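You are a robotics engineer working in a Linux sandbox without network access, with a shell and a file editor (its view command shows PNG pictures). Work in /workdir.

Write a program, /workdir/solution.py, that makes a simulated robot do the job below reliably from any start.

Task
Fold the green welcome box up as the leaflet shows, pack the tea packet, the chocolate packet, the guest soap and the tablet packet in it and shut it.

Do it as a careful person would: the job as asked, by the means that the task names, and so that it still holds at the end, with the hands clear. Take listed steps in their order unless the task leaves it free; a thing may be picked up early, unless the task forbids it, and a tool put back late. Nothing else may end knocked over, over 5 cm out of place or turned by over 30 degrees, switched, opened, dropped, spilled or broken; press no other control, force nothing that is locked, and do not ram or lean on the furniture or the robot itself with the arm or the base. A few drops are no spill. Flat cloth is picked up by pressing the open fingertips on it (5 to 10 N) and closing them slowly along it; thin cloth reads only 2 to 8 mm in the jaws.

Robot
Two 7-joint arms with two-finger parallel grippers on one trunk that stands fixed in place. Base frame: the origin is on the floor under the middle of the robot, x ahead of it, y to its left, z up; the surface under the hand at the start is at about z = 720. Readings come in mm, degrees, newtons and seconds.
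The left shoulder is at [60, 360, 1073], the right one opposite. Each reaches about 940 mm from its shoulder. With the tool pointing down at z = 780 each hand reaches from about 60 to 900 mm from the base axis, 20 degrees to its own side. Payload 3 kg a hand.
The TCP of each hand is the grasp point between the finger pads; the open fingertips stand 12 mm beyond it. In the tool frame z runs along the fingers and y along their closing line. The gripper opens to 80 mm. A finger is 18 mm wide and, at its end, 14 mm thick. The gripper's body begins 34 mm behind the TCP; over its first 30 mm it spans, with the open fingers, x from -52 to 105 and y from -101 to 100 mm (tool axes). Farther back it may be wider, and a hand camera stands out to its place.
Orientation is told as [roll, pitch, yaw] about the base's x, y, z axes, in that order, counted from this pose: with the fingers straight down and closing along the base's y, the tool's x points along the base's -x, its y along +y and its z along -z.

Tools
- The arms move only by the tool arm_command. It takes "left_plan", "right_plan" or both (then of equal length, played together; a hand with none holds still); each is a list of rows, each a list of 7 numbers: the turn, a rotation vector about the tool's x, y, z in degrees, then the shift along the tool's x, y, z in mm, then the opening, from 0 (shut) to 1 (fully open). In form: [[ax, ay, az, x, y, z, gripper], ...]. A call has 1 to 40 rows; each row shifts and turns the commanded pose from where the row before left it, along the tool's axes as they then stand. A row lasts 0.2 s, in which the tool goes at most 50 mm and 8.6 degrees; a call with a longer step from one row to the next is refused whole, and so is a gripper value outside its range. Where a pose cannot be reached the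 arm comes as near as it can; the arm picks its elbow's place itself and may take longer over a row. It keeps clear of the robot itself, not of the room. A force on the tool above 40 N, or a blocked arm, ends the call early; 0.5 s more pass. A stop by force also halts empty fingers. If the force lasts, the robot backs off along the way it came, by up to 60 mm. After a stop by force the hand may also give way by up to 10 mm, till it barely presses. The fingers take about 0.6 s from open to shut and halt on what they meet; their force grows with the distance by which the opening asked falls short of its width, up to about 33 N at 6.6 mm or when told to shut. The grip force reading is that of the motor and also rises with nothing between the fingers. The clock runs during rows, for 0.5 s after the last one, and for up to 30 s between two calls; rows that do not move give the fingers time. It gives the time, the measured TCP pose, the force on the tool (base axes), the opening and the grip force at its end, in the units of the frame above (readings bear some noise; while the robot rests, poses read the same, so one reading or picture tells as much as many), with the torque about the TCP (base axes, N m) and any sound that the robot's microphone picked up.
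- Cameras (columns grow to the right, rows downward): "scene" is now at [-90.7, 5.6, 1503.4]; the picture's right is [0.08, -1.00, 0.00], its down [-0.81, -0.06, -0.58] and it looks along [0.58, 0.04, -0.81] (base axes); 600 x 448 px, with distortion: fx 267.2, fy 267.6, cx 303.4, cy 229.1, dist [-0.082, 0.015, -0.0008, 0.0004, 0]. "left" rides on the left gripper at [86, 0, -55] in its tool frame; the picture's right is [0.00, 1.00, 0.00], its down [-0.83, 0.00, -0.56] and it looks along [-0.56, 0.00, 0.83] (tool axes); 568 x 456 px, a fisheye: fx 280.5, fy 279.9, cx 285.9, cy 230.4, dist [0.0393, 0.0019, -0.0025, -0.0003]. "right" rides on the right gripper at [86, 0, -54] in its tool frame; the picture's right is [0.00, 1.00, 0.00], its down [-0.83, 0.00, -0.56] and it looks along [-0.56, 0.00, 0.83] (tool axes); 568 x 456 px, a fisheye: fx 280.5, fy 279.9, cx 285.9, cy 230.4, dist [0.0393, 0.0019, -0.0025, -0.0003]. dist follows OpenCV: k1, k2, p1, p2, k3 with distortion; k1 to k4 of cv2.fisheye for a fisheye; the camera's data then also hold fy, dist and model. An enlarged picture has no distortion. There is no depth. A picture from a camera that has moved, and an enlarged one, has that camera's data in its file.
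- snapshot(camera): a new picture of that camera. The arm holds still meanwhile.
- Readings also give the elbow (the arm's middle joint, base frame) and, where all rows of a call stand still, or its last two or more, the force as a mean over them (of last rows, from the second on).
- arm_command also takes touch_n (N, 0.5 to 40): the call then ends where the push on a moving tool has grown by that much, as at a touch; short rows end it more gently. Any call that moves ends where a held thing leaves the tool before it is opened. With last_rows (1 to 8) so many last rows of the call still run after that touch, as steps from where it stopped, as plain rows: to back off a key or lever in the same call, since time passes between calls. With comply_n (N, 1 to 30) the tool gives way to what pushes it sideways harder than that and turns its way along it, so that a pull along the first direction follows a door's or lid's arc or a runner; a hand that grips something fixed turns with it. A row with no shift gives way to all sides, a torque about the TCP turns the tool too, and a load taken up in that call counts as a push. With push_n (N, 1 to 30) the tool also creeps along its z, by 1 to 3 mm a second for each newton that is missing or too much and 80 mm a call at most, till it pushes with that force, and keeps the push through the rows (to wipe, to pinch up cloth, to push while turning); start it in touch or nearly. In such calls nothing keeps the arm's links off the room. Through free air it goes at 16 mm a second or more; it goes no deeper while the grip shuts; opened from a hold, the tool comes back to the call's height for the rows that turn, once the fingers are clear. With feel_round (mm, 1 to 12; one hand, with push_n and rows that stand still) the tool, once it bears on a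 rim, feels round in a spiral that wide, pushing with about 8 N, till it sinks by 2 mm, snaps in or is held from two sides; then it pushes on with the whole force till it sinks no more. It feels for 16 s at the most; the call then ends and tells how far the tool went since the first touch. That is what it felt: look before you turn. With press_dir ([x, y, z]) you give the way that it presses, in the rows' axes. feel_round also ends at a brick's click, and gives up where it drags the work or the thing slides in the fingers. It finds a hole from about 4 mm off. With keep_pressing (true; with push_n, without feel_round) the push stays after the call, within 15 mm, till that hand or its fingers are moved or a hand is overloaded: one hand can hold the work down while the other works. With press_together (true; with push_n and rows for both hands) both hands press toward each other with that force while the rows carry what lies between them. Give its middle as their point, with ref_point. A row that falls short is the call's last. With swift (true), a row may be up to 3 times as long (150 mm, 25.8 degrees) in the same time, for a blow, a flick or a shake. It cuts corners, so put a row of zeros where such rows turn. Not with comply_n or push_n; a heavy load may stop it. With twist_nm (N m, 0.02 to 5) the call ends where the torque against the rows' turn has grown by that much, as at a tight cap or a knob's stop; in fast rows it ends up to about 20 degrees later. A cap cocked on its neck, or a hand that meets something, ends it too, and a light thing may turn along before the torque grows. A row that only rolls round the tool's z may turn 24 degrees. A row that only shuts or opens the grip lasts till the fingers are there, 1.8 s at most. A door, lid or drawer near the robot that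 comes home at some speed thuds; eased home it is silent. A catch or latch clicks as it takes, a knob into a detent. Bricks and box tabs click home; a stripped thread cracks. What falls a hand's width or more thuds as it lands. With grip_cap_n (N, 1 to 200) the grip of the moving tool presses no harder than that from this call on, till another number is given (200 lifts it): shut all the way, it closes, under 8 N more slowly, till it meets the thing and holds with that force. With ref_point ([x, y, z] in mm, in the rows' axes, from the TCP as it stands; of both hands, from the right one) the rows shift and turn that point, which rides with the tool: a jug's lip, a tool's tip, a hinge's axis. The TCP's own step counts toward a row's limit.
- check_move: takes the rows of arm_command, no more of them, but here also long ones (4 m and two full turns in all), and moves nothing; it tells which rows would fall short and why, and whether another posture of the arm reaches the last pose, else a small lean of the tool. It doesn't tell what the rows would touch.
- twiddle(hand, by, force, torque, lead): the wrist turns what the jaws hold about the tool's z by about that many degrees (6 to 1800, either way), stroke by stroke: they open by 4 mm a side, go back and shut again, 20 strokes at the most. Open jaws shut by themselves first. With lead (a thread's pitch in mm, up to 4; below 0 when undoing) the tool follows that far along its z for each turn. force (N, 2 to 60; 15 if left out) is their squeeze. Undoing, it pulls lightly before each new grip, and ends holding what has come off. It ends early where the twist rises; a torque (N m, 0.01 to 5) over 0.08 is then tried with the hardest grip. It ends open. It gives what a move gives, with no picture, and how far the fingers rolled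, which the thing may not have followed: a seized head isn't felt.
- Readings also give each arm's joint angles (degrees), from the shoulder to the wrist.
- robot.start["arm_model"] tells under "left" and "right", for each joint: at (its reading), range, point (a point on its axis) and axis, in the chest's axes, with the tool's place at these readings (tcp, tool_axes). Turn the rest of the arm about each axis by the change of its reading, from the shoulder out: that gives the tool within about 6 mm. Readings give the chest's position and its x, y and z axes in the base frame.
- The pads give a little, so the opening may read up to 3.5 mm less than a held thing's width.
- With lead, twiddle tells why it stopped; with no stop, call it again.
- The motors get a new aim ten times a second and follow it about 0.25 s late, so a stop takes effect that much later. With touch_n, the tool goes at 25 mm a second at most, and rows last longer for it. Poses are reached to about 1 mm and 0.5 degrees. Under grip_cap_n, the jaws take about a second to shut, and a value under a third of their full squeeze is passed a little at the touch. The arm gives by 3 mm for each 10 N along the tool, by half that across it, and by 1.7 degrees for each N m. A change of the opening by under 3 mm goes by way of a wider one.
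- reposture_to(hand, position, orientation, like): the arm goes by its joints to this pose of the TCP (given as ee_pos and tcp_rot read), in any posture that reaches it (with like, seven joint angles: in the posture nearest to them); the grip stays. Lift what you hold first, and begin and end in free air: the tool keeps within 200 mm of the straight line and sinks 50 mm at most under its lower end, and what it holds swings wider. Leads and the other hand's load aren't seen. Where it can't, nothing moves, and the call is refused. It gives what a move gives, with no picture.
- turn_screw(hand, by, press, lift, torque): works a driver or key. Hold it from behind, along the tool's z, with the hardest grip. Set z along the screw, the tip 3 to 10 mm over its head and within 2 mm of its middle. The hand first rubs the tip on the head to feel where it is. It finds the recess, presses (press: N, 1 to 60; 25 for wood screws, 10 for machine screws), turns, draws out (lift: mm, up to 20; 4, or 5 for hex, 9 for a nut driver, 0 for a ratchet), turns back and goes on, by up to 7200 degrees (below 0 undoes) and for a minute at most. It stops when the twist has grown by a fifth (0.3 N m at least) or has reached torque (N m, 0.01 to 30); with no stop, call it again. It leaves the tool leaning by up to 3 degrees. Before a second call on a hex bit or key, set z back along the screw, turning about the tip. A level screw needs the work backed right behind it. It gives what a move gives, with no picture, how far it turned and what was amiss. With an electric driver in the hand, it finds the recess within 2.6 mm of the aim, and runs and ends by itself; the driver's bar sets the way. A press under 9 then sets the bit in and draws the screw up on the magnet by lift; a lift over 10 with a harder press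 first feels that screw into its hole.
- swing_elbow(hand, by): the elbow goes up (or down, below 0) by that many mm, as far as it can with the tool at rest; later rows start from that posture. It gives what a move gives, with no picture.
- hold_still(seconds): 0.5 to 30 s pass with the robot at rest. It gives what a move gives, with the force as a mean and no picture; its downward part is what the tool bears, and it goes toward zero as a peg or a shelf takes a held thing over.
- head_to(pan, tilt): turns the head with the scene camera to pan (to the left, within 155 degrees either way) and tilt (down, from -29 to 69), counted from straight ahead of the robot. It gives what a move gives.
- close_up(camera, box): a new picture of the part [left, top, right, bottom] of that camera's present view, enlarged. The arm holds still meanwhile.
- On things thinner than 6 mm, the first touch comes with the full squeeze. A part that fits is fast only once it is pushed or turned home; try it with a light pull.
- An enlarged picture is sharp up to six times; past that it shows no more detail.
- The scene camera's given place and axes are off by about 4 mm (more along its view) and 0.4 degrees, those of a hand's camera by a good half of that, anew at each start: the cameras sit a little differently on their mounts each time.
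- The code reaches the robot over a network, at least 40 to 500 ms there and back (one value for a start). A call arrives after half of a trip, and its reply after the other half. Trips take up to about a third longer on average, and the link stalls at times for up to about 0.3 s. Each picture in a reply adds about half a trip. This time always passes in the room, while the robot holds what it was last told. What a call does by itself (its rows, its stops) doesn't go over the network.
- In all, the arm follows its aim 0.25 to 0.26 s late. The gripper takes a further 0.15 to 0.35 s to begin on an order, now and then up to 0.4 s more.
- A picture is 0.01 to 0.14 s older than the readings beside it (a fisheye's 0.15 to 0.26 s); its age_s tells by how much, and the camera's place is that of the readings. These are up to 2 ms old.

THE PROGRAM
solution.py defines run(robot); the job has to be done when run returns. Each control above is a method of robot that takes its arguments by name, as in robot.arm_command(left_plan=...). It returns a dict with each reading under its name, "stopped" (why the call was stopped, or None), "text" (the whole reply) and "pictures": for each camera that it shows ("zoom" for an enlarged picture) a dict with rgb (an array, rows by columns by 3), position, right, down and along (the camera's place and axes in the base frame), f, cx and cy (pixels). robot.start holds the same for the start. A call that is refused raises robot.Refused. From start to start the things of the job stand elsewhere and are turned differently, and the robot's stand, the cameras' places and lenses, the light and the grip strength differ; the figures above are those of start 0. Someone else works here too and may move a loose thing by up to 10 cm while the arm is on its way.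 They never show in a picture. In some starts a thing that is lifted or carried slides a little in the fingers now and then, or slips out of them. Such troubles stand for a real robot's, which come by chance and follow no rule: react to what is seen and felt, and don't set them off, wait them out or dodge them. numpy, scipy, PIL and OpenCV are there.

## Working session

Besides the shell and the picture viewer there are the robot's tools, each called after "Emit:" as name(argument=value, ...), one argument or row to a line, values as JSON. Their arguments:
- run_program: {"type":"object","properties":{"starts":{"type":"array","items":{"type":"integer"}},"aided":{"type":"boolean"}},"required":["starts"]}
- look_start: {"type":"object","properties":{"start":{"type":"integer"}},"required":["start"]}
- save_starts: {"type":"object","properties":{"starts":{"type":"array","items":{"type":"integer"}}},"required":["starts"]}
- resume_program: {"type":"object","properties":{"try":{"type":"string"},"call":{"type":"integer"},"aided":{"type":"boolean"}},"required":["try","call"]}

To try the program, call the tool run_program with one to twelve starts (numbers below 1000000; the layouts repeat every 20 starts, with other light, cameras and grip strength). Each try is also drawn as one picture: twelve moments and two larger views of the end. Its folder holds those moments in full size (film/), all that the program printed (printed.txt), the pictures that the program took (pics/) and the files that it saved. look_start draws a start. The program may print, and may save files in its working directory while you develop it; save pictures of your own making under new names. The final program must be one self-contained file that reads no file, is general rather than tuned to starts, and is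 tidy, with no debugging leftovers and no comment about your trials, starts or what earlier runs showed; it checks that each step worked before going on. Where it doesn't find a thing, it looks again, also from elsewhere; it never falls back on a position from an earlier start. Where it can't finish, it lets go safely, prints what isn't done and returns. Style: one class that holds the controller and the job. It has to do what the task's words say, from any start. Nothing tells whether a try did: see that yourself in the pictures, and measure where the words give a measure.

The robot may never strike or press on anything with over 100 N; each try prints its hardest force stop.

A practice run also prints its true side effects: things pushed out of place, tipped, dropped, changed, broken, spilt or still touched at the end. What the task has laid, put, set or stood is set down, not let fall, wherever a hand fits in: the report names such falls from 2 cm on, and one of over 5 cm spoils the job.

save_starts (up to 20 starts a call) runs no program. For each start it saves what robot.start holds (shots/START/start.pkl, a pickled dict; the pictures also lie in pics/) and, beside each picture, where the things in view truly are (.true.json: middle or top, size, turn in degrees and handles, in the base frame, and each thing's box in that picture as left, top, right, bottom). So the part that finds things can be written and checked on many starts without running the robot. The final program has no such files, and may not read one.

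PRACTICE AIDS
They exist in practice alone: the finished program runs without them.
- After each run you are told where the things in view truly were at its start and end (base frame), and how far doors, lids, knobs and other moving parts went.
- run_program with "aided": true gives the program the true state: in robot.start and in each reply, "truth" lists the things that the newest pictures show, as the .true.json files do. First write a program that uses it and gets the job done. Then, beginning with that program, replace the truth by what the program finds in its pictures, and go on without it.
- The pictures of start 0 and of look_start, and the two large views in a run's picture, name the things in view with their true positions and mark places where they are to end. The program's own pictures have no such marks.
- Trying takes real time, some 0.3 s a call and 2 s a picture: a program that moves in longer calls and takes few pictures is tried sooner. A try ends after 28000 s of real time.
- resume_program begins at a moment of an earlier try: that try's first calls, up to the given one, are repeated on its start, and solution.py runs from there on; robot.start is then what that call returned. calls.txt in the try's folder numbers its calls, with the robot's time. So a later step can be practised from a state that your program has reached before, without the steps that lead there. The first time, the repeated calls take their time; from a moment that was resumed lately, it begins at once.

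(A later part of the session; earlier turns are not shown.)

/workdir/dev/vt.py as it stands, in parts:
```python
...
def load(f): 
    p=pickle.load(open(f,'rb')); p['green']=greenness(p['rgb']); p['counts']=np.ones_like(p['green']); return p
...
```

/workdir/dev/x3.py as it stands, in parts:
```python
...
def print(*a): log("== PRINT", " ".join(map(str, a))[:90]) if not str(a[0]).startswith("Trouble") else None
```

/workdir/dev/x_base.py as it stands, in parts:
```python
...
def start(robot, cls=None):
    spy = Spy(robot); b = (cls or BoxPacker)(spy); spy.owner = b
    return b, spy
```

```bash
cd /workdir/dev; cat src/b_pictures.py src/d_sight.py
```

```text
def list_panels():
    """All panels, parents first: parent, hinge axis and offset, outline and which edges are cut."""
    panels = {}
    for name, (parent, hinge, half) in MIDDLE_PANELS.items():
        panels[name] = parent, 0, hinge, np.vstack([half, np.array(half[::-1]) * (1, -1)])
    for side in HAND:
        for name, (parent, hinge, outline) in SIDE_PANELS.items():
            parent = (parent, side) if parent in SIDE_PANELS else parent
            panels[name, side] = parent, 1, hinge * side, np.array(outline) * (1, side)
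    for name, (parent, axis, hinge, outline) in panels.items():
        cut = np.ones(len(outline), bool)
        for other, (other_parent, other_axis, other_hinge, *_) in panels.items():
            if name in (other, other_parent) and other_parent:
                on_hinge = outline[:, other_axis] == other_hinge
                cut &= ~(on_hinge & np.roll(on_hinge, -1))
        panels[name] = parent, axis, hinge, outline, cut
    return panels


PANELS = list_panels()
CREASES = list(PANELS)[1:]


def project(picture, points):
    """The pixels at which a picture without distortion shows these points."""
    local = (points - picture["position"]) @ np.transpose([picture[axis] for axis in ("right", "down", "along")])
    return local[..., :2] / np.maximum(local[..., 2:], 1) * picture["f"] + (picture["cx"], picture["cy"])


def corrected(picture, error):
    """The picture with its camera shifted by error[:3] and turned by error[3:] about the folding place."""
    turn, pivot = spin("xyz", *error[3:]), vec(FOLDING_X, 0, TABLE)
    return dict(picture, position=pivot + error[:3] + turn @ (picture["position"] - pivot),
                **{axis: turn @ picture[axis] for axis in ("right", "down", "along")})


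def overhead(picture, place, reach, height=0, cell=2):
    """The picture redrawn as a map of a level square about a place, and the (x, y) of its cells."""
    ticks = np.arange(-reach, reach + 1, cell)
    spots = placed(np.dstack(np.meshgrid(ticks, ticks, indexing="ij")), place)
    pixels = project(picture, np.dstack([spots, np.full(spots.shape[:2], TABLE + height)]))
    return cv2.remap(picture["rgb"], np.float32(pixels), None, cv2.INTER_LINEAR, None, cv2.BORDER_REPLICATE), spots


def greenness(rgb):
    red, green, blue = np.float32(rgb).transpose(2, 0, 1)
    return np.clip(np.minimum((green - red) / (green + red + 12) / 0.1 - 0.2,
                              (green - blue) / (green + blue + 12) / 0.06 + 0.5), 0, 1)


def tinted(rgb, name):
    hsv = cv2.cvtColor(rgb, cv2.COLOR_RGB2HSV)
    hsv[..., 0][hsv[..., 0] < 5] += 180
    return np.float32(cv2.inRange(hsv, *TINTS[name]) > 0)


def panel_frames(place, bends):
    """For each panel, the turn and the shift that take its flat outline into the base frame."""
    frames = {None: (spin("z", place[2]), vec(*place[:2], TABLE + 1.5))}
    for name, (parent, axis, hinge, _, _) in PANELS.items():
        turn = spin("yx"[axis], bends.get(name, 0) * np.sign(hinge) * (-1, 1)[axis])
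        pivot = np.eye(3)[axis] * hinge
        above, origin = frames[parent]
        frames[name] = above @ turn, above @ (pivot - turn @ pivot) + origin
    return frames


def draw_box(picture, place, bends, packed=False, zoom=2):
    """How green each pixel of the picture would be with the box at this place and bent like this."""
    frames = panel_frames(place, bends)
    layers = []
    for name, (_, _, _, outline, cut) in PANELS.items():
        turn, origin = frames[name]
        facing = np.sign((picture["position"] - origin) @ turn[:, 2])
        middle = outline @ turn[:, :2].T + origin
        near, far = middle + 1.5 * facing * turn[:, 2], middle - 1.5 * facing * turn[:, 2]
        edges = np.stack([near, far, np.roll(far, -1, 0), np.roll(near, -1, 0)], 1)
        shapes = [(edges[~cut], 1), (edges[cut], 0.15), (near[None], 1)]
        marks = LID_PRINT if name == "lid" else CONTENTS if name == "bottom" and packed else []
        shapes += [(np.array([[(u, v, height) for u, v in mark]]) @ turn.T + origin, green)
                   for height, mark, green in marks if height * facing > 0]
        layers.append((((near - picture["position"]) @ picture["along"]).min(), shapes))
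    canvas = np.zeros(np.int32(zoom * np.array(picture["rgb"].shape[:2])), np.uint8)
    for _, shapes in sorted(layers, key=lambda layer: -layer[0]):
        for polygons, green in shapes:
            pixels = np.rint(((project(picture, polygons) + 0.5) * zoom - 0.5) * 16).astype(np.int32)
            cv2.fillPoly(canvas, list(pixels), int(255 * green), shift=4)
    return canvas


def mismatch(picture, drawing, scale):
    """The difference between a drawing and the picture's green, blurred to a scale."""
    size = picture["green"].shape[1] // scale, picture["green"].shape[0] // scale
    drawn, seen, counts = (cv2.resize(image, size, interpolation=cv2.INTER_AREA)
                           for image in (drawing, picture["green"], picture["counts"]))
    return cv2.GaussianBlur((drawn / np.float32(255) - seen) * counts, (0, 0), 1).ravel() * scale ** 1.5


def fit(residual, start, nudges, stiffness=0.0, scales=(8, 4, 2)):
    """Damped least squares from coarse to fine; stiffness holds each value toward its start."""
    values, nudges = np.array(start, float), np.array(nudges, float)
    springs = np.diag(np.broadcast_to(stiffness, values.shape) ** 2)
    for scale in scales:
        def cost(trial):
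            return np.sum(residual(trial, scale) ** 2) + (trial - start) @ springs @ (trial - start)

        for _ in range(8):
            now = residual(values, scale)
            slopes = np.array([residual(values + nudge, scale) - residual(values - nudge, scale)
                               for nudge in np.diag(nudges) * scale / 2]) / (nudges[:, None] * scale)
            normal, pull = slopes @ slopes.T + springs, slopes @ now + springs @ (values - start)
            trials = [values - share * np.linalg.solve(normal + np.diag(damping / nudges ** 2), pull)
                      for damping, share in ((1, 0), (0.1, 1), (1, 1), (1, 2), (5, 1), (5, 3), (50, 1), (50, 3))]
            costs = [cost(trial) for trial in trials]
            values = trials[np.argmin(costs)]
            if min(costs) > 0.99 * costs[0]:
                break
    return values


def match_packet(picture, name, spot, reach, allowed=lambda spots: 1):
    """The score and the place of the best match for a packet within reach of a spot of the table."""
    length, width, height = PACKETS[name]
    best = 0, None
    for yaw in range(0, 180, 4):
        score = 1
        for level in (0, height):
            view, spots = overhead(picture, vec(*spot[:2], yaw), reach + 50, level)
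            colours = cv2.GaussianBlur(np.log(np.float32(view) + 20), (0, 0), 0.6)
            toward_camera = placed(picture["position"][:2] - spots, vec(0, 0, -yaw))
            for axis, (apart, long) in enumerate(((length, width), (width, length))):
                contrast = np.minimum(np.linalg.norm(np.gradient(colours, axis=axis), axis=2) / 0.12, 1)
                line = cv2.blur(contrast, (long // 2, 1)[::1 - 2 * axis]) + 0.01
                low, high = np.roll(line, apart // 4, axis), np.roll(line, apart // 4 - apart // 2, axis)
                score *= low * high if level else 0.2 + 0.8 * np.where(toward_camera[..., axis] < 0, low, high)
        top, around = (width // 2, length // 2), (width // 2 + 12, length // 2 + 12)
        shares = {other: cv2.blur(tinted(view, other), around if other == name else top) for other in TINTS}
        if name in TINTS:
            own = np.minimum(shares.pop(name) / 0.06, 1)
        else:
            own = cv2.blur(view[..., 1], top) > 0.65 * np.median(view[..., 1])
        foreign = sum(shares.values()) + cv2.blur(greenness(view), top) / 3
        score = (score ** 0.2 * own * np.maximum(1 - 4 * foreign, 0) * allowed(spots))[25:-25, 25:-25]
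        row, column = np.unravel_index(score.argmax(), score.shape)
        if score[row, column] > best[0]:
            best = score[row, column], vec(*spots[row + 25, column + 25], yaw)
    return best


    # ---- Looking

    def close_up(self, camera, box):
        picture = self.robot.close_up(camera=camera, box=[int(edge) for edge in box])["pictures"]["zoom"]
        green = greenness(picture["rgb"])
        return dict(picture, green=green, counts=np.ones_like(green))

    def head_look(self, spot, half_width):
        """An enlarged head picture about a spot of the table, with the leaflet's green left out."""
        middle = project(self.head_view, vec(*spot, TABLE))
        half = vec(half_width, 0.75 * half_width)
        middle = np.clip(middle, half, self.head_view["rgb"].shape[1::-1] - half)
        picture = self.close_up("scene", np.r_[middle - half, middle + half])
        if self.other_green:
            earlier, mask = self.other_green
            rows, columns = np.indices(picture["green"].shape)
            rays = np.dstack([columns - picture["cx"], rows - picture["cy"], np.full(rows.shape, picture["f"])])
            points = picture["position"] + rays @ [picture[axis] for axis in ("right", "down", "along")]
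            picture["counts"] -= cv2.remap(mask, np.float32(project(earlier, points)), None, cv2.INTER_NEAREST)
        return corrected(picture, self.head_error)

    def raise_hands(self):
        """Takes both hands out of the head camera's view of the whole table."""
        for side in HAND:
            self.park(side, rest=vec(430, 350 * side, 1130))

    def misfit(self, picture, place, bends, scale=4):
        return np.sum(mismatch(picture, draw_box(picture, place, bends, bool(self.packed), 1), scale) ** 2)

    def guess_place(self, picture, bends, turns):
        """The best of the places, turned by these angles, that centre the box on the largest green patch."""
        view, spots = overhead(picture, vec(*self.place[:2], 0), 420, cell=4)
        _, labels, stats, _ = cv2.connectedComponentsWithStats(np.uint8(cv2.blur(greenness(view), (3, 3)) > 0.5))
        if len(stats) < 2:
            raise RuntimeError("the box is not in view")
        seen = spots[labels == 1 + stats[1:, cv2.CC_STAT_AREA].argmax()].mean(0)
        places = [self.place]
        for turn in turns:
            place = self.place + (0, 0, turn)
            drawn, _ = overhead(dict(picture, rgb=draw_box(picture, place, bends, zoom=1)),
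                                vec(*self.place[:2], 0), 420, cell=4)
            places.append(place + np.r_[seen - spots[drawn > 0].mean(0), 0])
        return min(places, key=lambda place: self.misfit(picture, place, bends, 8))

    @staticmethod
    def fit_blank(picture, place):
        return fit(lambda values, scale: mismatch(picture, draw_box(picture, values, {}), scale), place, (1, 1, 0.3))

    def fit_box(self, picture, bends, moved):
        """The place and the bends, near the given ones, that best explain the picture."""
        place = self.guess_place(picture, bends, range(-60, 61, 10))
        for name in moved:
            bends = min(({**bends, name: angle} for angle in (bends[name], *range(0, 131, 10))),
                        key=lambda bends: self.misfit(picture, place, bends))
        names = [name for name in CREASES if not self.fixed(name)]

        def split(values):
            return values[:3], {**bends, **dict(zip(names, np.maximum(values[3:], -4)))}

        def residual(values, scale):
            return mismatch(picture, draw_box(picture, *split(values), bool(self.packed)), scale)

        return split(fit(residual, np.r_[place, [bends[name] for name in names]],
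                         [1, 1, 0.3] + [1.5] * len(names), [0, 0, 0] + [0.8] * len(names)))

    def look_at_box(self, expected=None):
        """Measures the box's place and bends, both for a step that has worked and for one that has not."""
        self.park(LEFT, RIGHT)
        expected = expected or {}
        guesses = [(self.bends, ())] + [({**self.bends, **expected}, moved) for moved in ((), expected) if expected]
        for _ in range(3):
            picture, before = self.head_look(self.place[:2] + (90, 0), 105), self.place
            self.place, self.bends = min((self.fit_box(picture, *guess) for guess in guesses),
                                         key=lambda found: self.misfit(picture, *found, 2))
            if np.linalg.norm(self.place[:2] - before[:2]) < 25:
                break
        self.place[2] = wrap(self.place[2])

    def fixed(self, crease):
        """Whether a locked side wall holds this crease square."""
        if crease in ("front", "back"):
            return len(self.locked) == 2
        return isinstance(crease, tuple) and crease[0] != "wing" and crease[1] in self.locked

    def calibrate(self):
        """Takes the head camera's mounting error from two opposite hand-camera views of the blank."""
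        for _ in range(4):
            middle = placed(BLANK_MIDDLE, self.place)
            before = self.fit_blank(self.head_look(middle, 100), self.place)
            views = []
            for yaws in ((50,), (-40, -130)):
                turns = [spin("zy", yaw, 15) @ FINGERS_DOWN for yaw in yaws]
                self.move(LEFT, [(vec(*middle, 1120) - axes @ HAND_CAMERA, axes, 80) for axes in turns] + [STAY],
                          step=49)
                views.append(self.fit_blank(self.close_up("left", (110, 20, 460, 285)), before))
            self.raise_hands()
            picture, place = self.head_look(middle, 100), np.mean(views, 0)
            self.place = self.fit_blank(picture, self.guess_place(picture, {}, range(-60, 61, 10)))
            if np.abs(self.place - before).max() < 2 and np.abs(views[0] - views[1]).max() < 20:
                self.place = place
                self.head_error = fit(
                    lambda error, scale: mismatch(picture, draw_box(corrected(picture, error), place, {}), scale),
                    np.zeros(6), (1, 1, 1, 0.3, 0.3, 0.3), (0, 0, 0, 5, 5, 5))
                return
        raise RuntimeError("the cameras do not agree on where the blank lies")

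    def find_table_edge(self, picture):
        """Finds where the bright table top ends toward the robot."""
        view, spots = overhead(picture, vec(260, 0, 0), 260)
        brightness = np.percentile(view[60:200, :, 1], 75, axis=1)
        dark = np.flatnonzero(brightness[:-10] < 0.7 * brightness[10:])
        if not len(dark):
            raise RuntimeError("the table's edge is not in view")
        self.table_edge = spots[60 + dark[-1], 0, 0] + 3

    def find_leaflet(self, picture):
        """Finds the leaflet's foot, which runs just below its drawing of the box from above."""
        view, spots = overhead(picture, vec(700, -50, 0), 450, cell=3)
        _, labels, stats, _ = cv2.connectedComponentsWithStats(np.uint8(cv2.blur(greenness(view), (3, 3)) > 0.5))
        patches = [spots[labels == label] for label, area in enumerate(stats[:, cv2.CC_STAT_AREA]) if 500 < area < 4000]
        lowest = sorted(patches, key=lambda patch: patch[:, 0].min())[:2]
        if len(lowest) < 2:
            raise RuntimeError("the leaflet is not in view")
        edges = []
        for yaw in range(-30, 31):
            view, spots = overhead(picture, vec(*max(lowest, key=len).mean(0), yaw), 100, cell=1)
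            rise = np.diff(greenness(view[:100, 50:150]).mean(1))
            edges.append((np.sum(rise ** 2), yaw, spots[rise.argmax(), 100]))
        _, yaw, edge = max(edges, key=lambda edge: edge[0])
        self.leaflet = placed((-19, 103), vec(*edge, yaw)), vec(cos(yaw), sin(yaw))

    def open_table(self, spots):
        """Which of these spots are on the table, not under the leaflet and not taken by a known thing."""
        foot, away = self.leaflet
        free = ((spots - foot) @ away < -15) | (np.abs((spots - foot) @ (-away[1], away[0])) > 240)
        for place in self.packets.values():
            free &= np.linalg.norm(spots - place[:2], axis=2) > 36
        if self.locked:
            free &= (np.abs(spots - self.place[:2]) > (75, 110)).any(2)
        return free & (spots[..., 0] > self.table_edge) & (spots[..., 0] < 900) & (np.abs(spots[..., 1]) < 600)

    def head_views(self):
        """Pictures of both halves of the table, each with its middle and its reach."""
        self.raise_hands()
        for side in HAND:
            yield self.head_look((560, 290 * side), 110), vec(580, 290 * side), 310

    def hand_views(self):
        """The same from the hands' cameras, which also see behind the box."""
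        axes = spin("y", 15) @ FINGERS_DOWN
        for side in HAND:
            for spot in (vec(450, 330 * side), vec(660, 330 * side), vec(660, 100 * side)):
                self.move(side, [(vec(spot[0] - 130, spot[1], 1150) - axes @ HAND_CAMERA, axes, 80), STAY], step=49)
                yield self.close_up(HAND[side], (110, 20, 460, 285)), spot, 200
            self.park(side)

    def find_packets(self):
        """Finds the packets that are not yet in the box, the coloured ones first."""
        wanted = sorted((name for name in PACKETS if name not in self.packed), key=lambda name: name not in TINTS)
        self.packets = {}
        for views in (self.head_views, self.hand_views):
            pictures = list(views())
            for name in (name for name in wanted if name not in self.packets):
                score, place = max((match_packet(picture, name, spot, reach, self.open_table)
                                    for picture, spot, reach in pictures), key=lambda match: match[0])
                if score > SURE_MATCH:
                    self.packets[name] = place
            if len(self.packets) == len(wanted):
                return

    def survey(self):
        """Finds the blank, the table's edge and the leaflet."""
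        self.raise_hands()
        self.reading = self.robot.head_to(pan=0, tilt=52)
        self.head_view = self.robot.snapshot(camera="scene")["pictures"]["scene"]
        self.other_green, self.head_error = None, np.zeros(6)
        wide = self.head_look((500, 0), 170)
        self.place = vec(FOLDING_X, 0, 0)
        self.place = self.fit_blank(wide, self.guess_place(wide, {}, range(0, 360, 10)))
        blank = cv2.dilate(draw_box(wide, self.place, {}, zoom=1), np.ones((9, 9))) > 0
        self.other_green = wide, cv2.dilate(np.float32((wide["green"] > 0.3) & ~blank), np.ones((5, 5)))
        self.calibrate()
        self.find_table_edge(corrected(wide, self.head_error))
        self.find_leaflet(corrected(wide, self.head_error))
```

```bash
cd /workdir/dev; cat src/e_room.py src/f_packets.py; cat mk3.sh mk2.sh sm.sh lg.sh; cat x_base.py | head -150; cat dry.py
```

```text
    # ---- Making room

    def leaflet_room(self, points):
        """How far the nearest of these points of the table lies in front of the leaflet."""
        foot, away = self.leaflet
        return ((foot - points) @ away).min()

    def flap_limit(self):
        """How far ahead the box may lie if a hand is to reach behind its flat flap."""
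        foot, away = self.leaflet
        return min(420, *((foot - vec(325, v)) @ away / away[0] for v in (-120, 80)))

    def starting_place(self):
        """Where the blank leaves room for a finger at its front edge, and behind its flap if it can."""
        return vec(max(self.flap_limit() - 12, self.table_edge + 138), 0, 0)

    def slide_path(self, goal):
        """The places of the flat blank on its way to the goal, clear of the leaflet."""
        start = vec(*self.place[:2], wrap(self.place[2]))
        first, last = placed(BLANK_MIDDLE, start), placed(BLANK_MIDDLE, goal)
        count = int(max(np.linalg.norm(last - first) / 12, abs(goal[2] - start[2]) / 3)) + 3
        path = [start]
        for t in steps(0, count, 1) / count:
            yaw = start[2] + t * (goal[2] - start[2])
            middle = first + t * (last - first)
            place = vec(*placed(-BLANK_MIDDLE, vec(*middle, yaw)), yaw)
            wanted = min(15, 150 * t + self.leaflet_room(placed(BLANK_HULL, start)))
            place[:2] -= self.leaflet[1] * max(0, wanted - self.leaflet_room(placed(BLANK_HULL, place)))
            path.append(place)
        return path

    @staticmethod
    def finger_beside(push_point, place, clearance):
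        """The spot of the shut fingertips beside a push point of a blank that lies at this place."""
        point, normals = push_point
        in_room = placed(normals, vec(0, 0, place[2]))
        return placed(point, place) - (np.abs(in_room) @ (9, 14) + clearance) @ in_room

    def pushable(self, pair, path):
        """How many steps of a path the left and the right fingertips can drive from two push points."""
        wrenches = []
        for point, normals in pair:
            arm = (point - BLANK_MIDDLE) / FRICTION_RADIUS
            for x, y in np.vstack([placed(normals, vec(0, 0, slant)) for slant in (-11, 11)]):
                wrenches.append((x, y, arm[0] * y - arm[1] * x, 0.06))  # the last term rules out squeezing
        for count, (now, then) in enumerate(zip(path, path[1:])):
            slide = placed(placed(BLANK_MIDDLE, then) - placed(BLANK_MIDDLE, now), vec(0, 0, -now[2]))
            twist = vec(*slide, FRICTION_RADIUS * np.radians(then[2] - now[2]))
            if nnls(np.transpose(wrenches), np.r_[twist, 0])[1] > 0.13 * np.linalg.norm(twist):
                return count
            for place in (now, then):
                left, right = spots = np.array([self.finger_beside(point, place, 0) for point in pair])
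                if (left[1] - right[1] < 130 or np.linalg.norm(left - right) < 270 or left[1] < -20 or right[1] > 60
                        or spots[:, 0].min() < max(240, self.table_edge + 8) or self.leaflet_room(spots) < 40):
                    return count
        return len(path) - 1

    def best_stroke(self):
        """The push points and the path that bring the blank nearest to its starting place."""
        goal = self.starting_place()
        yaw = wrap(self.place[2])
        middle, wanted = placed(BLANK_MIDDLE, self.place), placed(BLANK_MIDDLE, goal)
        strokes = []
        for end in (goal, vec(*placed(-BLANK_MIDDLE, vec(*middle, 0)), 0),
                    vec(*placed(-BLANK_MIDDLE, vec(*wanted, yaw)), yaw)):
            path = self.slide_path(end)
            for pair in permutations(PUSH_POINTS, 2):
                part = path[:self.pushable(pair, path) + 1]
                left_over = np.hypot(np.linalg.norm(placed(BLANK_MIDDLE, part[-1]) - wanted),
                                     FRICTION_RADIUS * np.radians(part[-1][2]))
                strokes.append((left_over - 2 * sum(len(normals) for _, normals in pair) * (len(part) > 1), pair, part))
        return min(strokes, key=lambda stroke: stroke[0])[1:]

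    def slide_blank(self):
        """Pushes the flat blank by its edges, with the shut fingertips just over the table."""
        pair, path = self.best_stroke()
        if len(path) < 2:
            raise RuntimeError("no way to push the blank")
        points = dict(zip((LEFT, RIGHT), pair))
        heights = {}

        def beside(side, place, clearance, height):
            return self.upright(self.finger_beside(points[side], place, clearance), height, 0, 0)

        self.arrival_gap = dict.fromkeys(HAND, 0)
        self.move_both({side: [beside(side, path[0], 6, 160), beside(side, path[0], 6, 14), STAY] for side in HAND})
        for side in HAND:
            self.sync(side)
            self.move(side, [beside(side, path[0], 6, 5)], step=5)
            self.shift(side, -9 * UP, step=0.8, touch_n=1.5)
            heights[side] = self.measured(side)[0][2] - 12 - TABLE + 1
        if max(heights.values()) < 3:
            for first in range(0, len(path), 4):
                self.move_both({side: [beside(side, place, 2.5, heights[side]) for place in path[first:first + 4]]
                                for side in HAND}, step=3.5)
                self.place = path[first:first + 4][-1]
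                for side in HAND:
                    self.sync(side)
        self.move_both({side: [beside(side, self.place, 5, 4), beside(side, self.place, 5, 60)] for side in HAND})

    def footprint(self, name, place, margin_along=0, margin_across=0):
        length, width, _ = PACKETS[name]
        return placed(rectangle(length / 2 + margin_along, width / 2 + margin_across), place)

    def in_the_way(self, name, place):
        """Whether a packet lying there would be met by the blank or by the hands that fold it."""
        outline = self.footprint(name, place, 20, 20)
        return abs(place[1]) < 305 or any(overlap(outline, placed(BLANK_HULL, blank))
                                          for blank in self.slide_path(self.starting_place())[::3])

    def free_spot(self, name):
        """The nearest place aside where a packet can lie and be picked up again."""
        now = self.packets[name]
        side = LEFT if now[1] > 0 else RIGHT
        spots = [vec(x, y * side, 0) for y in (335, 370, 405) for x in np.arange(self.table_edge + 90, 740, 15)]
        for spot in sorted(spots, key=lambda spot: np.linalg.norm(spot[:2] - now[:2])):
            crowded = any(overlap(self.footprint(name, spot, 15, 35), self.footprint(other, place))
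                          or overlap(self.footprint(name, spot), self.footprint(other, place, 15, 35))
                          for other, place in self.packets.items() if other != name)
            by_leaflet = side == RIGHT and self.leaflet_room(spot[None, :2]) < 120
            if not crowded and not by_leaflet and not self.in_the_way(name, spot):
                return spot
        raise RuntimeError(f"no free place for the {name}")

    # ---- Handling the packets

    def holds(self, side, name):
        return -5 < self.gap(side) - PACKETS[name][1] < 4

    def finger_room(self, name, opening):
        """Whether fingers opened this much wider than a packet clear the packets beside it."""
        fingers = placed(rectangle(12, PACKETS[name][1] / 2 + opening / 2 + 16), self.packets[name])
        return not any(overlap(fingers, self.footprint(other, place))
                       for other, place in self.packets.items() if other != name)

    def held_offset(self, side, name):
        """How far the middle of the held packet lies beyond the fingers, by its edges in the hand's camera."""
        length, _, height = PACKETS[name]
        position, axes = self.measured(side)
        picture = self.close_up(HAND[side], (160, 130, 410, 420))
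        middle = int(project(picture, position)[0])
        colours = cv2.GaussianBlur(np.log(np.float32(picture["rgb"][:, middle - 40:middle + 40]) + 20), (0, 0), 2)
        edges = np.linalg.norm(np.median(np.gradient(colours, axis=0), axis=1), axis=1)
        edges = np.minimum(maximum_filter1d(edges, 15), 0.03) + 0.002
        offsets = np.arange(-30, 31)
        score = 1
        for end, depth, weight in ((1, 1 + height, 1), (1, 1, 0.5), (-1, 1, 1)):
            points = position + np.outer(end * length / 2 - offsets, axes[:, 0]) + depth * axes[:, 2]
            score *= np.interp(project(picture, points)[:, 1], np.arange(len(edges)), edges) ** weight
        return offsets[np.argmax(np.convolve(score, np.ones(3), "same") * (1 - np.abs(offsets) / 80))]

    def pick(self, name):
        """Grips a packet by the middle of its long sides and returns the hand that holds it."""
        _, width, height = PACKETS[name]
        for _ in range(6):
            if name not in self.packets:
                self.find_packets()
            if name not in self.packets:
                break
            guess = self.packets.pop(name)
            side = LEFT if guess[1] > 0 else RIGHT
            if abs(self.aim[-side][0][1]) < 200:
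                self.park(-side)
            self.sync(side)

            def over(place, tips, gap):
                return self.upright(place, tips, side * (wrap(side * place[2] + 30, 180) - 30), gap)

            self.move(side, [over(guess, 130, 80), STAY], step=49)
            score, place = match_packet(self.close_up(HAND[side], (120, 40, 450, 290)), name, guess, 100)
            if score < SURE_MATCH:
                continue
            self.packets[name] = place
            if np.linalg.norm(place[:2] - guess[:2]) > 30:
                continue
            gap = self.arrival_gap[side] = width + (16 if self.finger_room(name, 16) else 8)
            self.move(side, [over(place, height + 25, gap), over(place, height + 7, gap)])
            self.sync(side)
            if not self.move(side, [over(place, height - 11, gap)], step=5, touch_n=5):
                self.grip(side, 0, grip_cap_n=20)
                if self.holds(side, name) and abs(self.held_offset(side, name)) < 7:
                    return side
            self.withdraw(side, gap, 90)
        raise RuntimeError(f"could not pick up the {name}")

    def carry(self, side, name, path):
        """Carries the held packet along a path, and gives up if it slips out on the way."""
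        self.packets.pop(name, None)
        self.carried = side
        if self.move(side, path, step=30) or not self.holds(side, name):
            raise RuntimeError(f"the {name} slipped out of the fingers")

    def set_down(self, side, name, tips):
        """Lowers the held packet until it stands, with the fingertips about this high, and lets it go."""
        self.sync(side)
        self.shift(side, (TABLE + 12 + tips - 4 - self.aim[side][0][2]) * UP, step=4, touch_n=2.5)
        held, self.carried = self.holds(side, name), None
        self.withdraw(side, PACKETS[name][1] + 7)
        if not held:
            raise RuntimeError(f"the {name} slipped out of the fingers")

    def put_aside(self, name):
        side = self.pick(name)
        spot, height = self.free_spot(name), PACKETS[name][2]
        self.carry(side, name, [(self.aim[side][0] + 30 * UP, None, 0), self.upright(spot, height + 19, 0, 0)])
        self.set_down(side, name, height - 11)
        self.packets[name] = spot

    def clear_table(self):
        """Puts aside the packets that lie where the box is to be folded."""
        while True:
            self.find_packets()
            crowding = [name for name, place in self.packets.items() if self.in_the_way(name, place)]
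            if not crowding:
                return
            while crowding:
                name = max(crowding, key=lambda name: (self.finger_room(name, 16), abs(self.packets[name][1])))
                self.put_aside(name)
                crowding = [other for other in crowding if other != name and other in self.packets]

    def pack(self, name):
        """Sets a packet down in the box, on the hand's own side and on top of what lies there."""
        _, width, height = PACKETS[name]
        side = self.pick(name)
        half = side if len(self.stacks[side]) < 2 else -side
        floor = 3 + sum(PACKETS[below][2] for below in self.stacks[half])
        across = (58 - width / 2) * half * side

        def at(u, v, tips):
            return self.pose(side, vec(u, v, tips), lean(), 0)

        self.carry(side, name, [(self.aim[side][0] + 30 * UP, None, 0), at(-25, 290, height + 19),
                                at(-25, 200, height + 19), at(-25, 170, height + 66)])
        along = np.clip(-2 - self.held_offset(side, name), -20, 2)
        self.carry(side, name, [at(-20, across, height + 66), at(along, across, height + 66), STAY])
        self.set_down(side, name, floor + height - 11)
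        self.stacks[half].append(name)
        self.packed.append(name)
        self.move(side, [self.pose(side, vec(-25, across, 130), lean(), None)])
#!/bin/bash
# mk3.sh [stop step] [run call]
cd /workdir/dev; : > /tmp/opt.py
[ -n "$1" ] && echo "STOP = '$1'" >> /tmp/opt.py
[ -n "$2" ] && echo "STATE = '$(cat ../runs/$2/state_$3.txt)'" >> /tmp/opt.py
./mk2.sh x3.py /tmp/opt.py
#!/bin/bash
cd /workdir/dev; cat src/*.py > /tmp/core.py
if [ $# -gt 0 ]; then cat /tmp/core.py arm0.py x_base.py "$@" > ../solution.py; else cp /tmp/core.py ../solution.py; fi
python3 -m py_compile ../solution.py && python3 -m pyflakes ../solution.py 2>/dev/null | head
#!/bin/bash
/workdir/dev/sum.sh $1 300 | grep -v "packets\|head error" | sed 's/ real [0-9]* clicks 0//; s/ real [0-9]*//; s/\[ */[/g; s/  */ /g; s/RuntimeError: //; s/the force on the tool passed its limit/F/; s/(the readings.*//; s/^STEP //; s/ call / #/' | awk '/ #[0-9]/{printf "%s |",$0; next} {print}' | cut -c1-${2:-230}
#!/bin/bash
# lg.sh run from to [width]
awk -v a=$2 -v b=$3 '$1+0>=a && $1+0<=b' /workdir/runs/$1/log.txt | grep -v "\.park\|^[0-9]* t[0-9.]* park" | sed 's/; the commanded pose now lies on//; s/ (\(left\|right\) hand)//; s/ hand out of reach, approached as far as the arm can//; s/\[ */[/g; s/  */ /g; s/\. / /g; s/\.\]/]/g; s/-0 /0 /g; s/-0\]/0]/g; s/ t[0-9.]* [a-z_]*\./ /; s/,t0)/)/' | cut -c1-${4:-150}


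# ================= development only =================
import pickle, time, traceback, os
np.set_printoptions(precision=1, suppress=True, linewidth=220)
_log = open('log.txt', 'w')
def log(*a): _log.write(' '.join(map(str, a)) + '\n'); _log.flush()
class Spy:
    def __init__(s, robot):
        s.r = robot; s.start = dict(robot.start); s.Refused = robot.Refused; s.k = 0; s.truth = {}; s.n = 0; s.t = 0; s.quiet = False; s.owner = None
        s.start.setdefault('arm_model', ARM); s.note(s.start)
    def note(s, r):
        for t in r.get('truth', []) or []: s.truth[t['name'].replace('green welcome box ', '')] = dict(t, k=s.k)
    def brief(s):
        T = {k: t for k, t in s.truth.items() if t['k'] == s.k}
        a = ' '.join(''.join(w[:2] for w in k.split()) + ':%.0f' % t['now'] for k, t in sorted(T.items()) if 'now' in t and abs(t['now']) > 2.4)
        b = T.get('green welcome box')
        return a + (' B(%.0f,%.0f,%.0f,t%.0f)' % (*b['centre'][:2], b['yaw'] + 90, b['tilt']) if b else '')
    def __getattr__(s, name):
        def call(**kw):
            s.k += 1
            st = [f.name for f in traceback.extract_stack()[:-1] if f.name not in ('move', 'move_both', 'run', '<module>', 'call', '<lambda>', 'attempt', 'work', 'shift', 'push', 'grip', 'close_up', 'settle', 'both', 'head_look', '<genexpr>', '<dictcomp>', '_run_code', '_run_module_as_main')]
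            who = '.'.join(st[:1] + st[1:][-1:])
            r = getattr(s.r, name)(**kw); s.note(r)
            if name in ('snapshot', 'close_up'):
                key = 'zoom' if name == 'close_up' else kw['camera']
                o = s.owner
                pickle.dump(dict(r['pictures'][key], truth=r.get('truth'), cam=kw['camera'], who=who, reading={k: v for k, v in o.reading.items() if k not in ('pictures', 'truth')}, place=o.place, bends=dict(o.bends), error=o.head_error, packed=list(o.packed), locked=set(o.locked), packets=dict(o.packets)), open('p%03d_%s.pkl' % (s.k, kw['camera']), 'wb'))
                log(s.k, name, kw['camera'], who)
            elif 't' in r:
                s.t = r['t']
                hs = [h for h in ('left', 'right') if h + '_plan' in kw or kw.get('hand') == h]
                out = []
                for h in hs:
                    p = np.array(r[h + '_ee_pos']); o = s.owner
                    if o is not None and o.place is not None and name == 'arm_command':
                        sd = 1 if h == 'left' else -1; R = spin('zyx', *r[h + '_tcp_rot'][::-1]) @ FINGERS_DOWN
                        p = o.axes().T @ (p + 12 * R[:, 2] - o.on_table(np.zeros(3)))
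                    out.append('%s%s F%s g%.1f' % (h[0], p, np.array(r[h + '_force']).round(), r[h + '_grip_width']))
                    if name == 'reposture_to' or 'reach' in who: out.append('J%s' % np.array(r[h + '_joint angles']).round())
                    q = np.array(r[h + '_joint angles']); lim = np.array(ARM[h]['range']); m = np.minimum(q - lim[:, 0], lim[:, 1] - q)
                    if m.min() < 4: out.append('LIMIT%d' % (m.argmin() + 1))
                    if r[h + '_elbow'][1] < -440: out.append('ELBOW%.0f' % r[h + '_elbow'][1])
                extra = [l for l in r['text'].split('\n') if l and not l.startswith(('stops so', 'hardest press', 't:', 'left_', 'right_', 'chest', 'head pan', 'left joints', 'right joints')) and l != r['stopped']]
                stop = (r['stopped'] or '').replace('the force on the tool', 'F').replace('stopped in row', 'STOP').replace('changed by as much as was asked', 'touch')[:60]
                log(s.k, 't%.1f' % r['t'], who, *out, stop, *[e[:160] for e in extra], s.brief())
            return r
        return call
def start(robot, cls=None):
    spy = Spy(robot); b = (cls or BoxPacker)(spy); spy.owner = b
    return b, spy
from vt import *
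S=pickle.load(open('/workdir/shots/0/start.pkl','rb'))
class Fake:
    Refused=ValueError
    def __init__(s): s.start=S; s.q={h:np.radians(S['arm_model'][HAND[h]]['at']) for h in HAND}; s.g={h:80 for h in HAND}; s.new()
    def new(s): s.st={'wr':999,'el':0,'m1':(99,0),'m-1':(99,0),'err':0,'fast':0,'rows':0}
    def read(s,stop=None):
        r=dict(S,stopped=stop,text='')
        for h in HAND:
            p,R,_,e=s.b.joint_pose(h,s.q[h]); n=HAND[h]
            r[n+'_ee_pos']=p; r[n+'_tcp_rot']=Rotation.from_matrix(R@FINGERS_DOWN).as_euler('xyz',degrees=True); r[n+'_grip_width']=s.g[h]
        return r
    def note(s):
        w=[]
        for h in HAND:
            p,R,J,e=s.b.joint_pose(h,s.q[h]); lim=np.array(S['arm_model'][HAND[h]]['range']); q=np.degrees(s.q[h]); m=np.minimum(q-lim[:,0],lim[:,1]-q)
            s.st['m%d'%h]=min(s.st['m%d'%h],(round(m.min()),int(m.argmin()+1))); s.st['el']=min(s.st['el'],round(e[1])); w.append(p-210*R[:,2])
        s.st['wr']=min(s.st['wr'],round(np.linalg.norm(w[0]-w[1])))
    def arm_command(s,left_plan=None,right_plan=None,touch_n=None,**k):
        pl={h:p for h,p in ((1,left_plan),(-1,right_plan)) if p}; n=len(next(iter(pl.values()))); n=max(1,int(n*0.45)) if touch_n and touch_n<4 else n
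        cur={h:s.b.joint_pose(h,s.q[h])[:2] for h in pl}
        for i in range(n):
            for h,rows in pl.items():
                r=np.array(rows[i]); assert np.linalg.norm(r[:3])<=8.6 and np.linalg.norm(r[3:6])<=50 and np.isfinite(r).all()
                p,R=cur[h]; cur[h]=p+R@r[3:6],R@Rotation.from_rotvec(r[:3],degrees=True).as_matrix(); q=s.b.joints_for(h,*cur[h],s.q[h],12)
                s.st['fast']=max(s.st['fast'],round(np.degrees(np.abs(q-s.q[h]).max()))); s.q[h]=q; s.g[h]=r[6]*80
                s.st['err']=max(s.st['err'],round(np.linalg.norm(s.b.joint_pose(h,q)[0]-cur[h][0])))
            s.note(); s.st['rows']+=1
        return s.read('touch' if touch_n and touch_n<4 else None)
    def reposture_to(s,hand,position,orientation,like):
        h=1 if hand=='left' else -1; s.q[h]=s.b.joints_for(h,np.array(position),spin('zyx',*orientation[::-1])@FINGERS_DOWN,np.radians(like),40); s.note()
        if abs(position[1])<189: print('    staging',hand,np.round(position),np.round(like))
        return s.read()
    def hold_still(s,seconds): return s.read()
if __name__=='__main__':
    f=Fake(); b=f.b=BoxPacker(f); b.place=vec(400,0,0); b.table_edge=260; b.leaflet=vec(760,-80),vec(1,0); b.cleared=True
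    b.holds=lambda *a:True; b.held_offset=lambda *a:0
    def pick(name):
        side=1 if name[0] in 'tc' and name[1]!='a' else -1; b.move(side,[b.upright((560,350*side),130,0,80),b.upright((560,350*side),10,0,80)]); return side
    b.pick=pick
    while b.steps_left():
        name,action,exp=b.steps_left()[0]; f.new(); action(); el=round(b.joint_pose(-1,f.q[-1])[3][1]); b.park(1,-1); print(name,el,f.st)
        b.bends.update(exp)
        if name.startswith('roll'): b.locked.add(1 if 'left' in name else -1)
```

```bash
cd /workdir/dev; cat x3.py; cat sum.sh; grep -h "reach" ../runs/091_start25/log.txt | grep -v "^[0-9]* t[0-9.]* [a-z_]*\.park" | sed 's/\[ */[/g; s/  */ /g; s/\. / /g; s/\.\]/]/g' | sed 's/F\[[^]]*\] g[0-9.]* //; s/\(J\[[^]]*\]\).*/\1/' | sed -n '1,75p' | cut -c1-130
```

```text
import zlib, base64
STATE = None; STOP = None; SKIP = (); TRIES = 3
TN = {'front': 'front wall', 'back': 'back wall', 'lid': 'lid', 'flap': 'tuck flap', 'front ear': 'front ear', 'back ear': 'back ear', 'wing': 'lid wing', 'outer': 'outer wall', 'top': 'wall top', 'inner': 'inner wall'}
KEEP = 'place bends packets packed locked cleared stacks table_edge leaflet head_error'.split()
class Done(Exception): pass
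class Dev(BoxPacker):
    told = {}
    def report(s):
        spy = s.robot; T = {k: t for k, t in spy.truth.items() if t['k'] >= spy.k - 1}; out = []
        for c in CREASES:
            n = TN[c] if isinstance(c, str) else HAND[c[1]] + ' ' + TN[c[0]]; t = T.get(n, {}).get('now')
            if s.fixed(c) or abs(s.bends[c]) < 8 and abs(t or 0) < 5 or abs(s.bends[c] - s.told.get(c, 0)) < 4 and abs((t or s.bends[c]) - s.bends[c]) < 6: continue
            s.told[c] = s.bends[c]; out.append('%s %.0f/%s' % (c if isinstance(c, str) else HAND[c[1]][0].upper() + c[0].replace(' ', '')[:6], s.bends[c], '?' if t is None else '%.0f' % t))
        t = T.get('green welcome box')
        log('==   see', s.place, 'err', None if t is None else np.r_[s.place[:2] - t['centre'][:2], wrap(s.place[2] - t['yaw'] - 90)], ', '.join(out))
    def look_at_box(s, expected=None):
        super().look_at_box(expected); s.report()
    def calibrate(s):
        super().calibrate(); s.report(); log('==   head error', s.head_error)
    def survey(s):
        if STATE:
            d = pickle.loads(zlib.decompress(base64.b64decode(STATE))); s.__dict__.update(d); s.look_at_box(); return
        super().survey(); log('==   edge %.0f' % s.table_edge, 'leaflet', s.leaflet[0], '%.1f' % np.degrees(np.arcsin(s.leaflet[1][1])))
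    def find_packets(s):
        super().find_packets(); T = s.robot.truth
        log('==   packets', *['%s %s%s' % (n[:3], p.round(), '' if n not in T or np.linalg.norm(p[:2] - T[n]['centre'][:2]) < 7 else 'TRUE%s' % T[n]['centre']) for n, p in s.packets.items()])
    def held_offset(s, side, name):
        r = super().held_offset(side, name); t = s.robot.truth.get(name); p, R = s.measured(side)
        log('     offset %.1f' % r, t and ('true %.1f' % ((p[:2] - t['centre'][:2]) @ R[:2, 0]), t['tilt'], t['k'] == s.robot.k)); return r
    def let_go(s):
        log('==   TROUBLE', traceback.format_exc().strip().split('\n')[-1][:170]); super().let_go()
    def attempt(s, name, action):
        if name not in ('look at the box', 'find the blank'):
            d = {k: getattr(s, k) for k in KEEP}
            d['head_view'] = dict(s.head_view, rgb=np.zeros_like(s.head_view['rgb']))
            d['other_green'] = ({k: v for k, v in s.other_green[0].items() if k not in ('rgb', 'green', 'counts')}, s.other_green[1])
            open('state_%d.txt' % s.robot.k, 'w').write(base64.b64encode(zlib.compress(pickle.dumps(d))).decode())
            log('== STEP', name, 'call', s.robot.k, 't%.0f' % s.robot.t, 'real %.0f' % (time.time() - T0), 'clicks', s.clicks)
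            if STOP and name.startswith(STOP): raise Done()
        return super().attempt(name, action)
def run(robot):
    global T0; T0 = time.time()
    b, spy = start(robot, Dev)
    try: b.work()
    except Done: pass
    except Exception: log('== CRASH', traceback.format_exc()[-700:])
    log('== END t%.0f' % spy.t, 'real %.0f' % (time.time() - T0))
def print(*a): log("== PRINT", " ".join(map(str, a))[:90]) if not str(a[0]).startswith("Trouble") else None
#!/bin/bash
for d in /workdir/runs/$1*; do echo "#### $(basename $d)"; grep '^==' $d/log.txt | cut -c4-${2:-200}; done
73 t184.9 lift_front.reach r[21 1.4 28.7] J[-14 63 56 106 -43 62 -121]
77 t193.4 lift_front.reach l[-134 26.7 26.1] J[52 23 1 148 -2 9 -33]
88 t208.8 let_go.withdraw l[-126.1 25.5 94.5] left hand out of reach, approached as far as the arm can: row 1 (row 1: the arm woul
90 t210.9 let_go.withdraw l[-126.1 25.5 94.5] left hand out of reach, approached as far as the arm can: row 1 (row 1: the arm woul
100 t238.8 lift_front.reach r[23.5 1.1 29.3] J[-14 63 56 106 -42 62 -121]
104 t247.4 lift_front.reach l[-133.7 25.9 27.7] J[51 23 1 148 -1 10 -34]
125 t294.4 fold_front.reach r[0.1 -181.6 30.2] J[16 24 7 142 75 22 -143]
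129 t302.4 fold_front.reach l[-142 -41 18.4] J[71 29 -12 140 -18 7 80]
144 t350.3 make_room.reach r[-84.9 -44 96.6] J[132 47 -69 148 100 30 -113]
156 t378.1 fold_back.reach r[-1.3 -180.8 29.4] J[18 21 8 148 90 20 -152]
160 t386.3 fold_back.reach l[295.1 -8.3 27.5] J[42 61 -17 73 18 49 19]
183 t454.0 make_room.reach r[-88.6 -44.8 95.6] J[150 62 -74 154 107 40 -102]
195 t481.5 fold_ears.reach r[-0.2 -180.9 28.8] J[17 24 6 141 78 21 -143]
199 t490.3 fold_ears.reach l[36.3 207.2 95.6] J[53 22 -42 140 79 49 -129]
215 t547.8 fold_ears.reach l[0.3 182.3 28.3] J[18 24 5 141 78 22 -143]
219 t556.5 fold_ears.reach r[36.8 -206 96.4] J[53 22 -41 139 79 49 -128]
235 t611.5 raise_side.reach r[-89.5 -46 95.4] J[133 50 -69 147 104 29 -113]
240 t621.8 raise_side.reach l[-10 236.2 26.3] J[-15 26 24 146 -44 16 -48]
248 t634.5 raise_side.lift_edge l[-8.5 230.5 6.1] left hand out of reach, approached as far as the arm can: row 3 (row 3: the arm 
260 t670.3 raise_side.reach r[-90.9 -46.5 95 ] J[132 48 -68 147 105 27 -116]
265 t680.5 raise_side.reach l[-9.9 235.5 25.8] J[-14 26 24 146 -44 16 -47]
273 t693.1 raise_side.lift_edge l[-9.5 228.8 6.3] left hand out of reach, approached as far as the arm can: row 3 (row 3: the arm 
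285 t730.5 raise_side.reach r[-90.2 -44.9 96.3] J[130 47 -67 147 103 26 -115]
290 t740.9 raise_side.reach l[-9.8 236.2 25.3] J[-16 26 24 145 -44 17 -48]
313 t801.9 raise_side.reach l[-90 45.6 95.4] J[130 48 -67 146 103 26 -114]
318 t812.5 raise_side.reach r[-9.6 -236.3 27 ] J[-16 26 25 145 -43 17 -49]
341 t872.5 roll_side.reach l[-83.5 75.6 112.6] J[17 11 28 160 24 -10 109]
350 t888.1 roll_side.reach r[59.7 -200.9 260.5] J[15 -1 4 132 0 49 17]
360 t908.7 roll_side.reach r[-10 -264.1 34.9] J[-22 25 32 148 37 11 -31]
373 t945.1 raise_side.reach l[-90.7 45 95.4] J[127 46 -65 145 102 24 -114]
378 t955.3 raise_side.reach r[-10.4 -234.9 26.4] J[-17 28 26 142 -43 19 -51]
401 t1017.1 roll_side.reach l[-85.3 76 112.9] J[15 11 31 158 32 -10 101]
410 t1033.2 roll_side.reach r[60 -200 259.6] J[15 0 4 131 0 49 16]
420 t1054.3 roll_side.reach r[-9.6 -254.1 64.5] J[-22 20 33 148 35 16 -26]
447 t1138.5 fold_back.reach r[-1.2 -182.6 30.4] J[-1 45 -7 98 31 56 -146]
451 t1146.3 fold_back.reach l[257 50.6 170.5] J[24 77 2 23 21 75 52]
```

```bash
cd /workdir/dev; cat steps.py | sed -n '1,400p' | grep -n "def " ; python3 -c "
import pickle,numpy as np
S=pickle.load(open('/workdir/shots/0/start.pkl','rb'))
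np.set_printoptions(precision=2,suppress=True)
for h in ('left','right'):
    m=S['arm_model'][h]
    for k,v in m.items(): print(h,k,np.array(v).tolist())
"
```

```text
4:def fork(B,sg,u,v,z,lu,lv,yaw): return mp(B,sg,(u,v,z),lu,lv,yaw,(0,40,12),1)
5:def pinch_pose(B,sg,a,r,g,v=45): return mp(B,sg,(-56.5-r*cos(a),v,1.5+r*sin(a)),a-90,10,-90,g=g)
6:def unpress(b,h,dz=10):
12:def side_hold(b,B,sg):
16:def ears(b,B,sg):
23:def front_pinch(b,B,sg,a=70):
26:def side_lift(b,B,sg,N=5,h1=15,top=92):
34:    def pt(al):
43:def swing_front(b,B,sg,a,n=14):
46:def wall_pose(B,sg,a,r,g,v=73): return mp(B,sg,(-56.5-r*cos(a),v,1.5+r*sin(a)),a-90,15,90,g=g)
47:def wall_pinch(b,B,sg,a=70):
53:def release(b,h,g=.45):
55:def roll(b,B,sg):
65:def roll2(b,B,sg,u=-10):
74:def clamp(b,B,sg,n,f,u=-10):
81:def brace(b,B,sg,r,v):
89:def roll3(b,B,sg):
98:def wing_pose(B,sg,e,rho,z=116,lv=62,yaw=-90,w=40,turn=0):
103:def roll4(b,B,sg,a0=45,u=-10):
109:    def pz(w,z,lv,g): return mp(B,sg,(u,99.8,z),0,lv,0,(0,w/2,12),g)
120:def pp(B,sg,r,g,v=62,lv=22): return mp(B,sg,(-56.5,v,1.5+r),0,lv,-90,g=g)
121:def plain_pinch(b,B,sg,r=32,n=14):
126:def flap_pose(B,sg,th,r,g,v=63,lv=62,yaw=90): return mp(B,sg,(56.5-r*sin(th),v,170+r*cos(th)),-th,lv,yaw,g=g)
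127:def lid_pt(phi,th,r): return 56.5-109.5*sin(phi)-r*sin(phi+th)+1.5*cos(phi+th),60.5+109.5*cos(phi)+r*cos(phi+th)+1.5*sin(phi+th)
128:def lid_pose(B,sg,phi,th,r,tilt=15,v=0,g=.5):
130:def wing(b,B,sg,first=True):
138:def flap(b,B,sg,top=95):
144:def boxok(b,B):
147:def pack(b,B,name,sg,z0):
155:def close(b,B,sg):
168:def rim_pose(B,sg,z,u=-38,lv=45,turn=30):
171:def rim_hold(b,B,sg,n=18):
174:def rim_off(b,sg):
176:def lid_R(phi): return ry(-phi)
177:def lid_xyz(phi,l,s,v): return A(56.5-l*sin(phi)-s*cos(phi),v,60.5+l*cos(phi)-s*sin(phi))
178:def corner_pose(B,sg,phi,l,v=85.5,s=17,w=30,dl=30,lv=62):
181:def boxnow(b):
183:def guide(b,B,end=62):
196:def mid_pose(B,sg,r,w,gap): return mp(B,sg,(-55+gap,38,1.5+r),0,0,-90,(0,w/2,12),w/80)
197:def mid_pinch(b,B,sg,n=12):
202:def mid_off(b,B,sg):
206:def clamp_pose(B,sg,phi,l,v=84,s=3,dl=-4,lv=55):
209:def guide2(b,B,end=70):
222:def stop_pose(B,sg,u,z,lv=15,lu=30): return B.pose((u,0*sg,z),B.R@rx(-sg*lv)@ry(lu)@rz(180)@R0,(-9,0,12))+(1,)
223:def backstop(b,B,sg):
226:def tuck(b,B,sg,f0,t0):
237:def tuck_R(B,sg,tw,lv=24): return B.R@rz(sg*tw)@rx(-sg*lv)@ry(-np.interp(tw,[13,29],[7,0]))@R0
238:def tuck_pose(B,sg,phi,th,r=31,tw=13):
241:def top_pose(B,sg,phi,tw,dz=0):
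243:def tuck2(b,B,sg,f0,t0):
left at [10.1, -17.53, 8.56, 139.33, 3.03, 58.05, 16.67]
left range [[-164.0, 164.0], [-99.0, 99.0], [-164.0, 164.0], [6.0, 174.0], [-164.0, 164.0], [-33.0, 179.0], [-209.0, 119.0]]
left point [[60.0, 360.0, 0.0], [60.0, 360.0, 0.0], [-33.7, 376.7, 301.3], [40.8, 351.0, 325.9], [393.4, 240.8, 192.6], [393.4, 240.8, 192.6], [477.7, 215.6, 85.6]]
left axis [[0.0, 0.0, -1.0], [0.1754, 0.9845, 0.0], [0.2965, -0.0528, -0.9536], [0.3132, 0.9486, 0.0448], [-0.8129, 0.2434, 0.5292], [0.2868, 0.958, -0.0001], [0.0001, 0.0001, 1.0]]
left slides [False, False, False, False, False, False, False]
left tcp [477.7, 215.6, -14.4]
left tool_axes [[-1.0, -0.0001, 0.0001], [-0.0001, 1.0, -0.0001], [-0.0001, -0.0001, -1.0]]
right at [9.59, 2.8, 4.83, 128.25, -0.32, 48.95, 14.62]
right range [[-164.0, 164.0], [-99.0, 99.0], [-164.0, 164.0], [6.0, 174.0], [-164.0, 164.0], [-33.0, 179.0], [-209.0, 119.0]]
right point [[60.0, -360.0, 0.0], [60.0, -360.0, 0.0], [75.2, -357.4, 315.6], [155.0, -336.9, 311.6], [487.8, -250.6, 121.7], [487.8, -250.6, 121.7], [573.0, -228.4, 14.7]]
right axis [[0.0, 0.0, 1.0], [-0.1665, 0.986, 0.0], [0.0482, 0.0081, 0.9988], [-0.2489, 0.9685, 0.0041], [0.7298, 0.1904, -0.6566], [-0.2524, 0.9676, 0.0], [0.0001, 0.0, -1.0]]
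right slides [False, False, False, False, False, False, False]
right tcp [573.0, -228.4, -85.3]
right tool_axes [[-1.0, 0.0, -0.0001], [0.0, 1.0, 0.0], [0.0001, 0.0, -1.0]]
```

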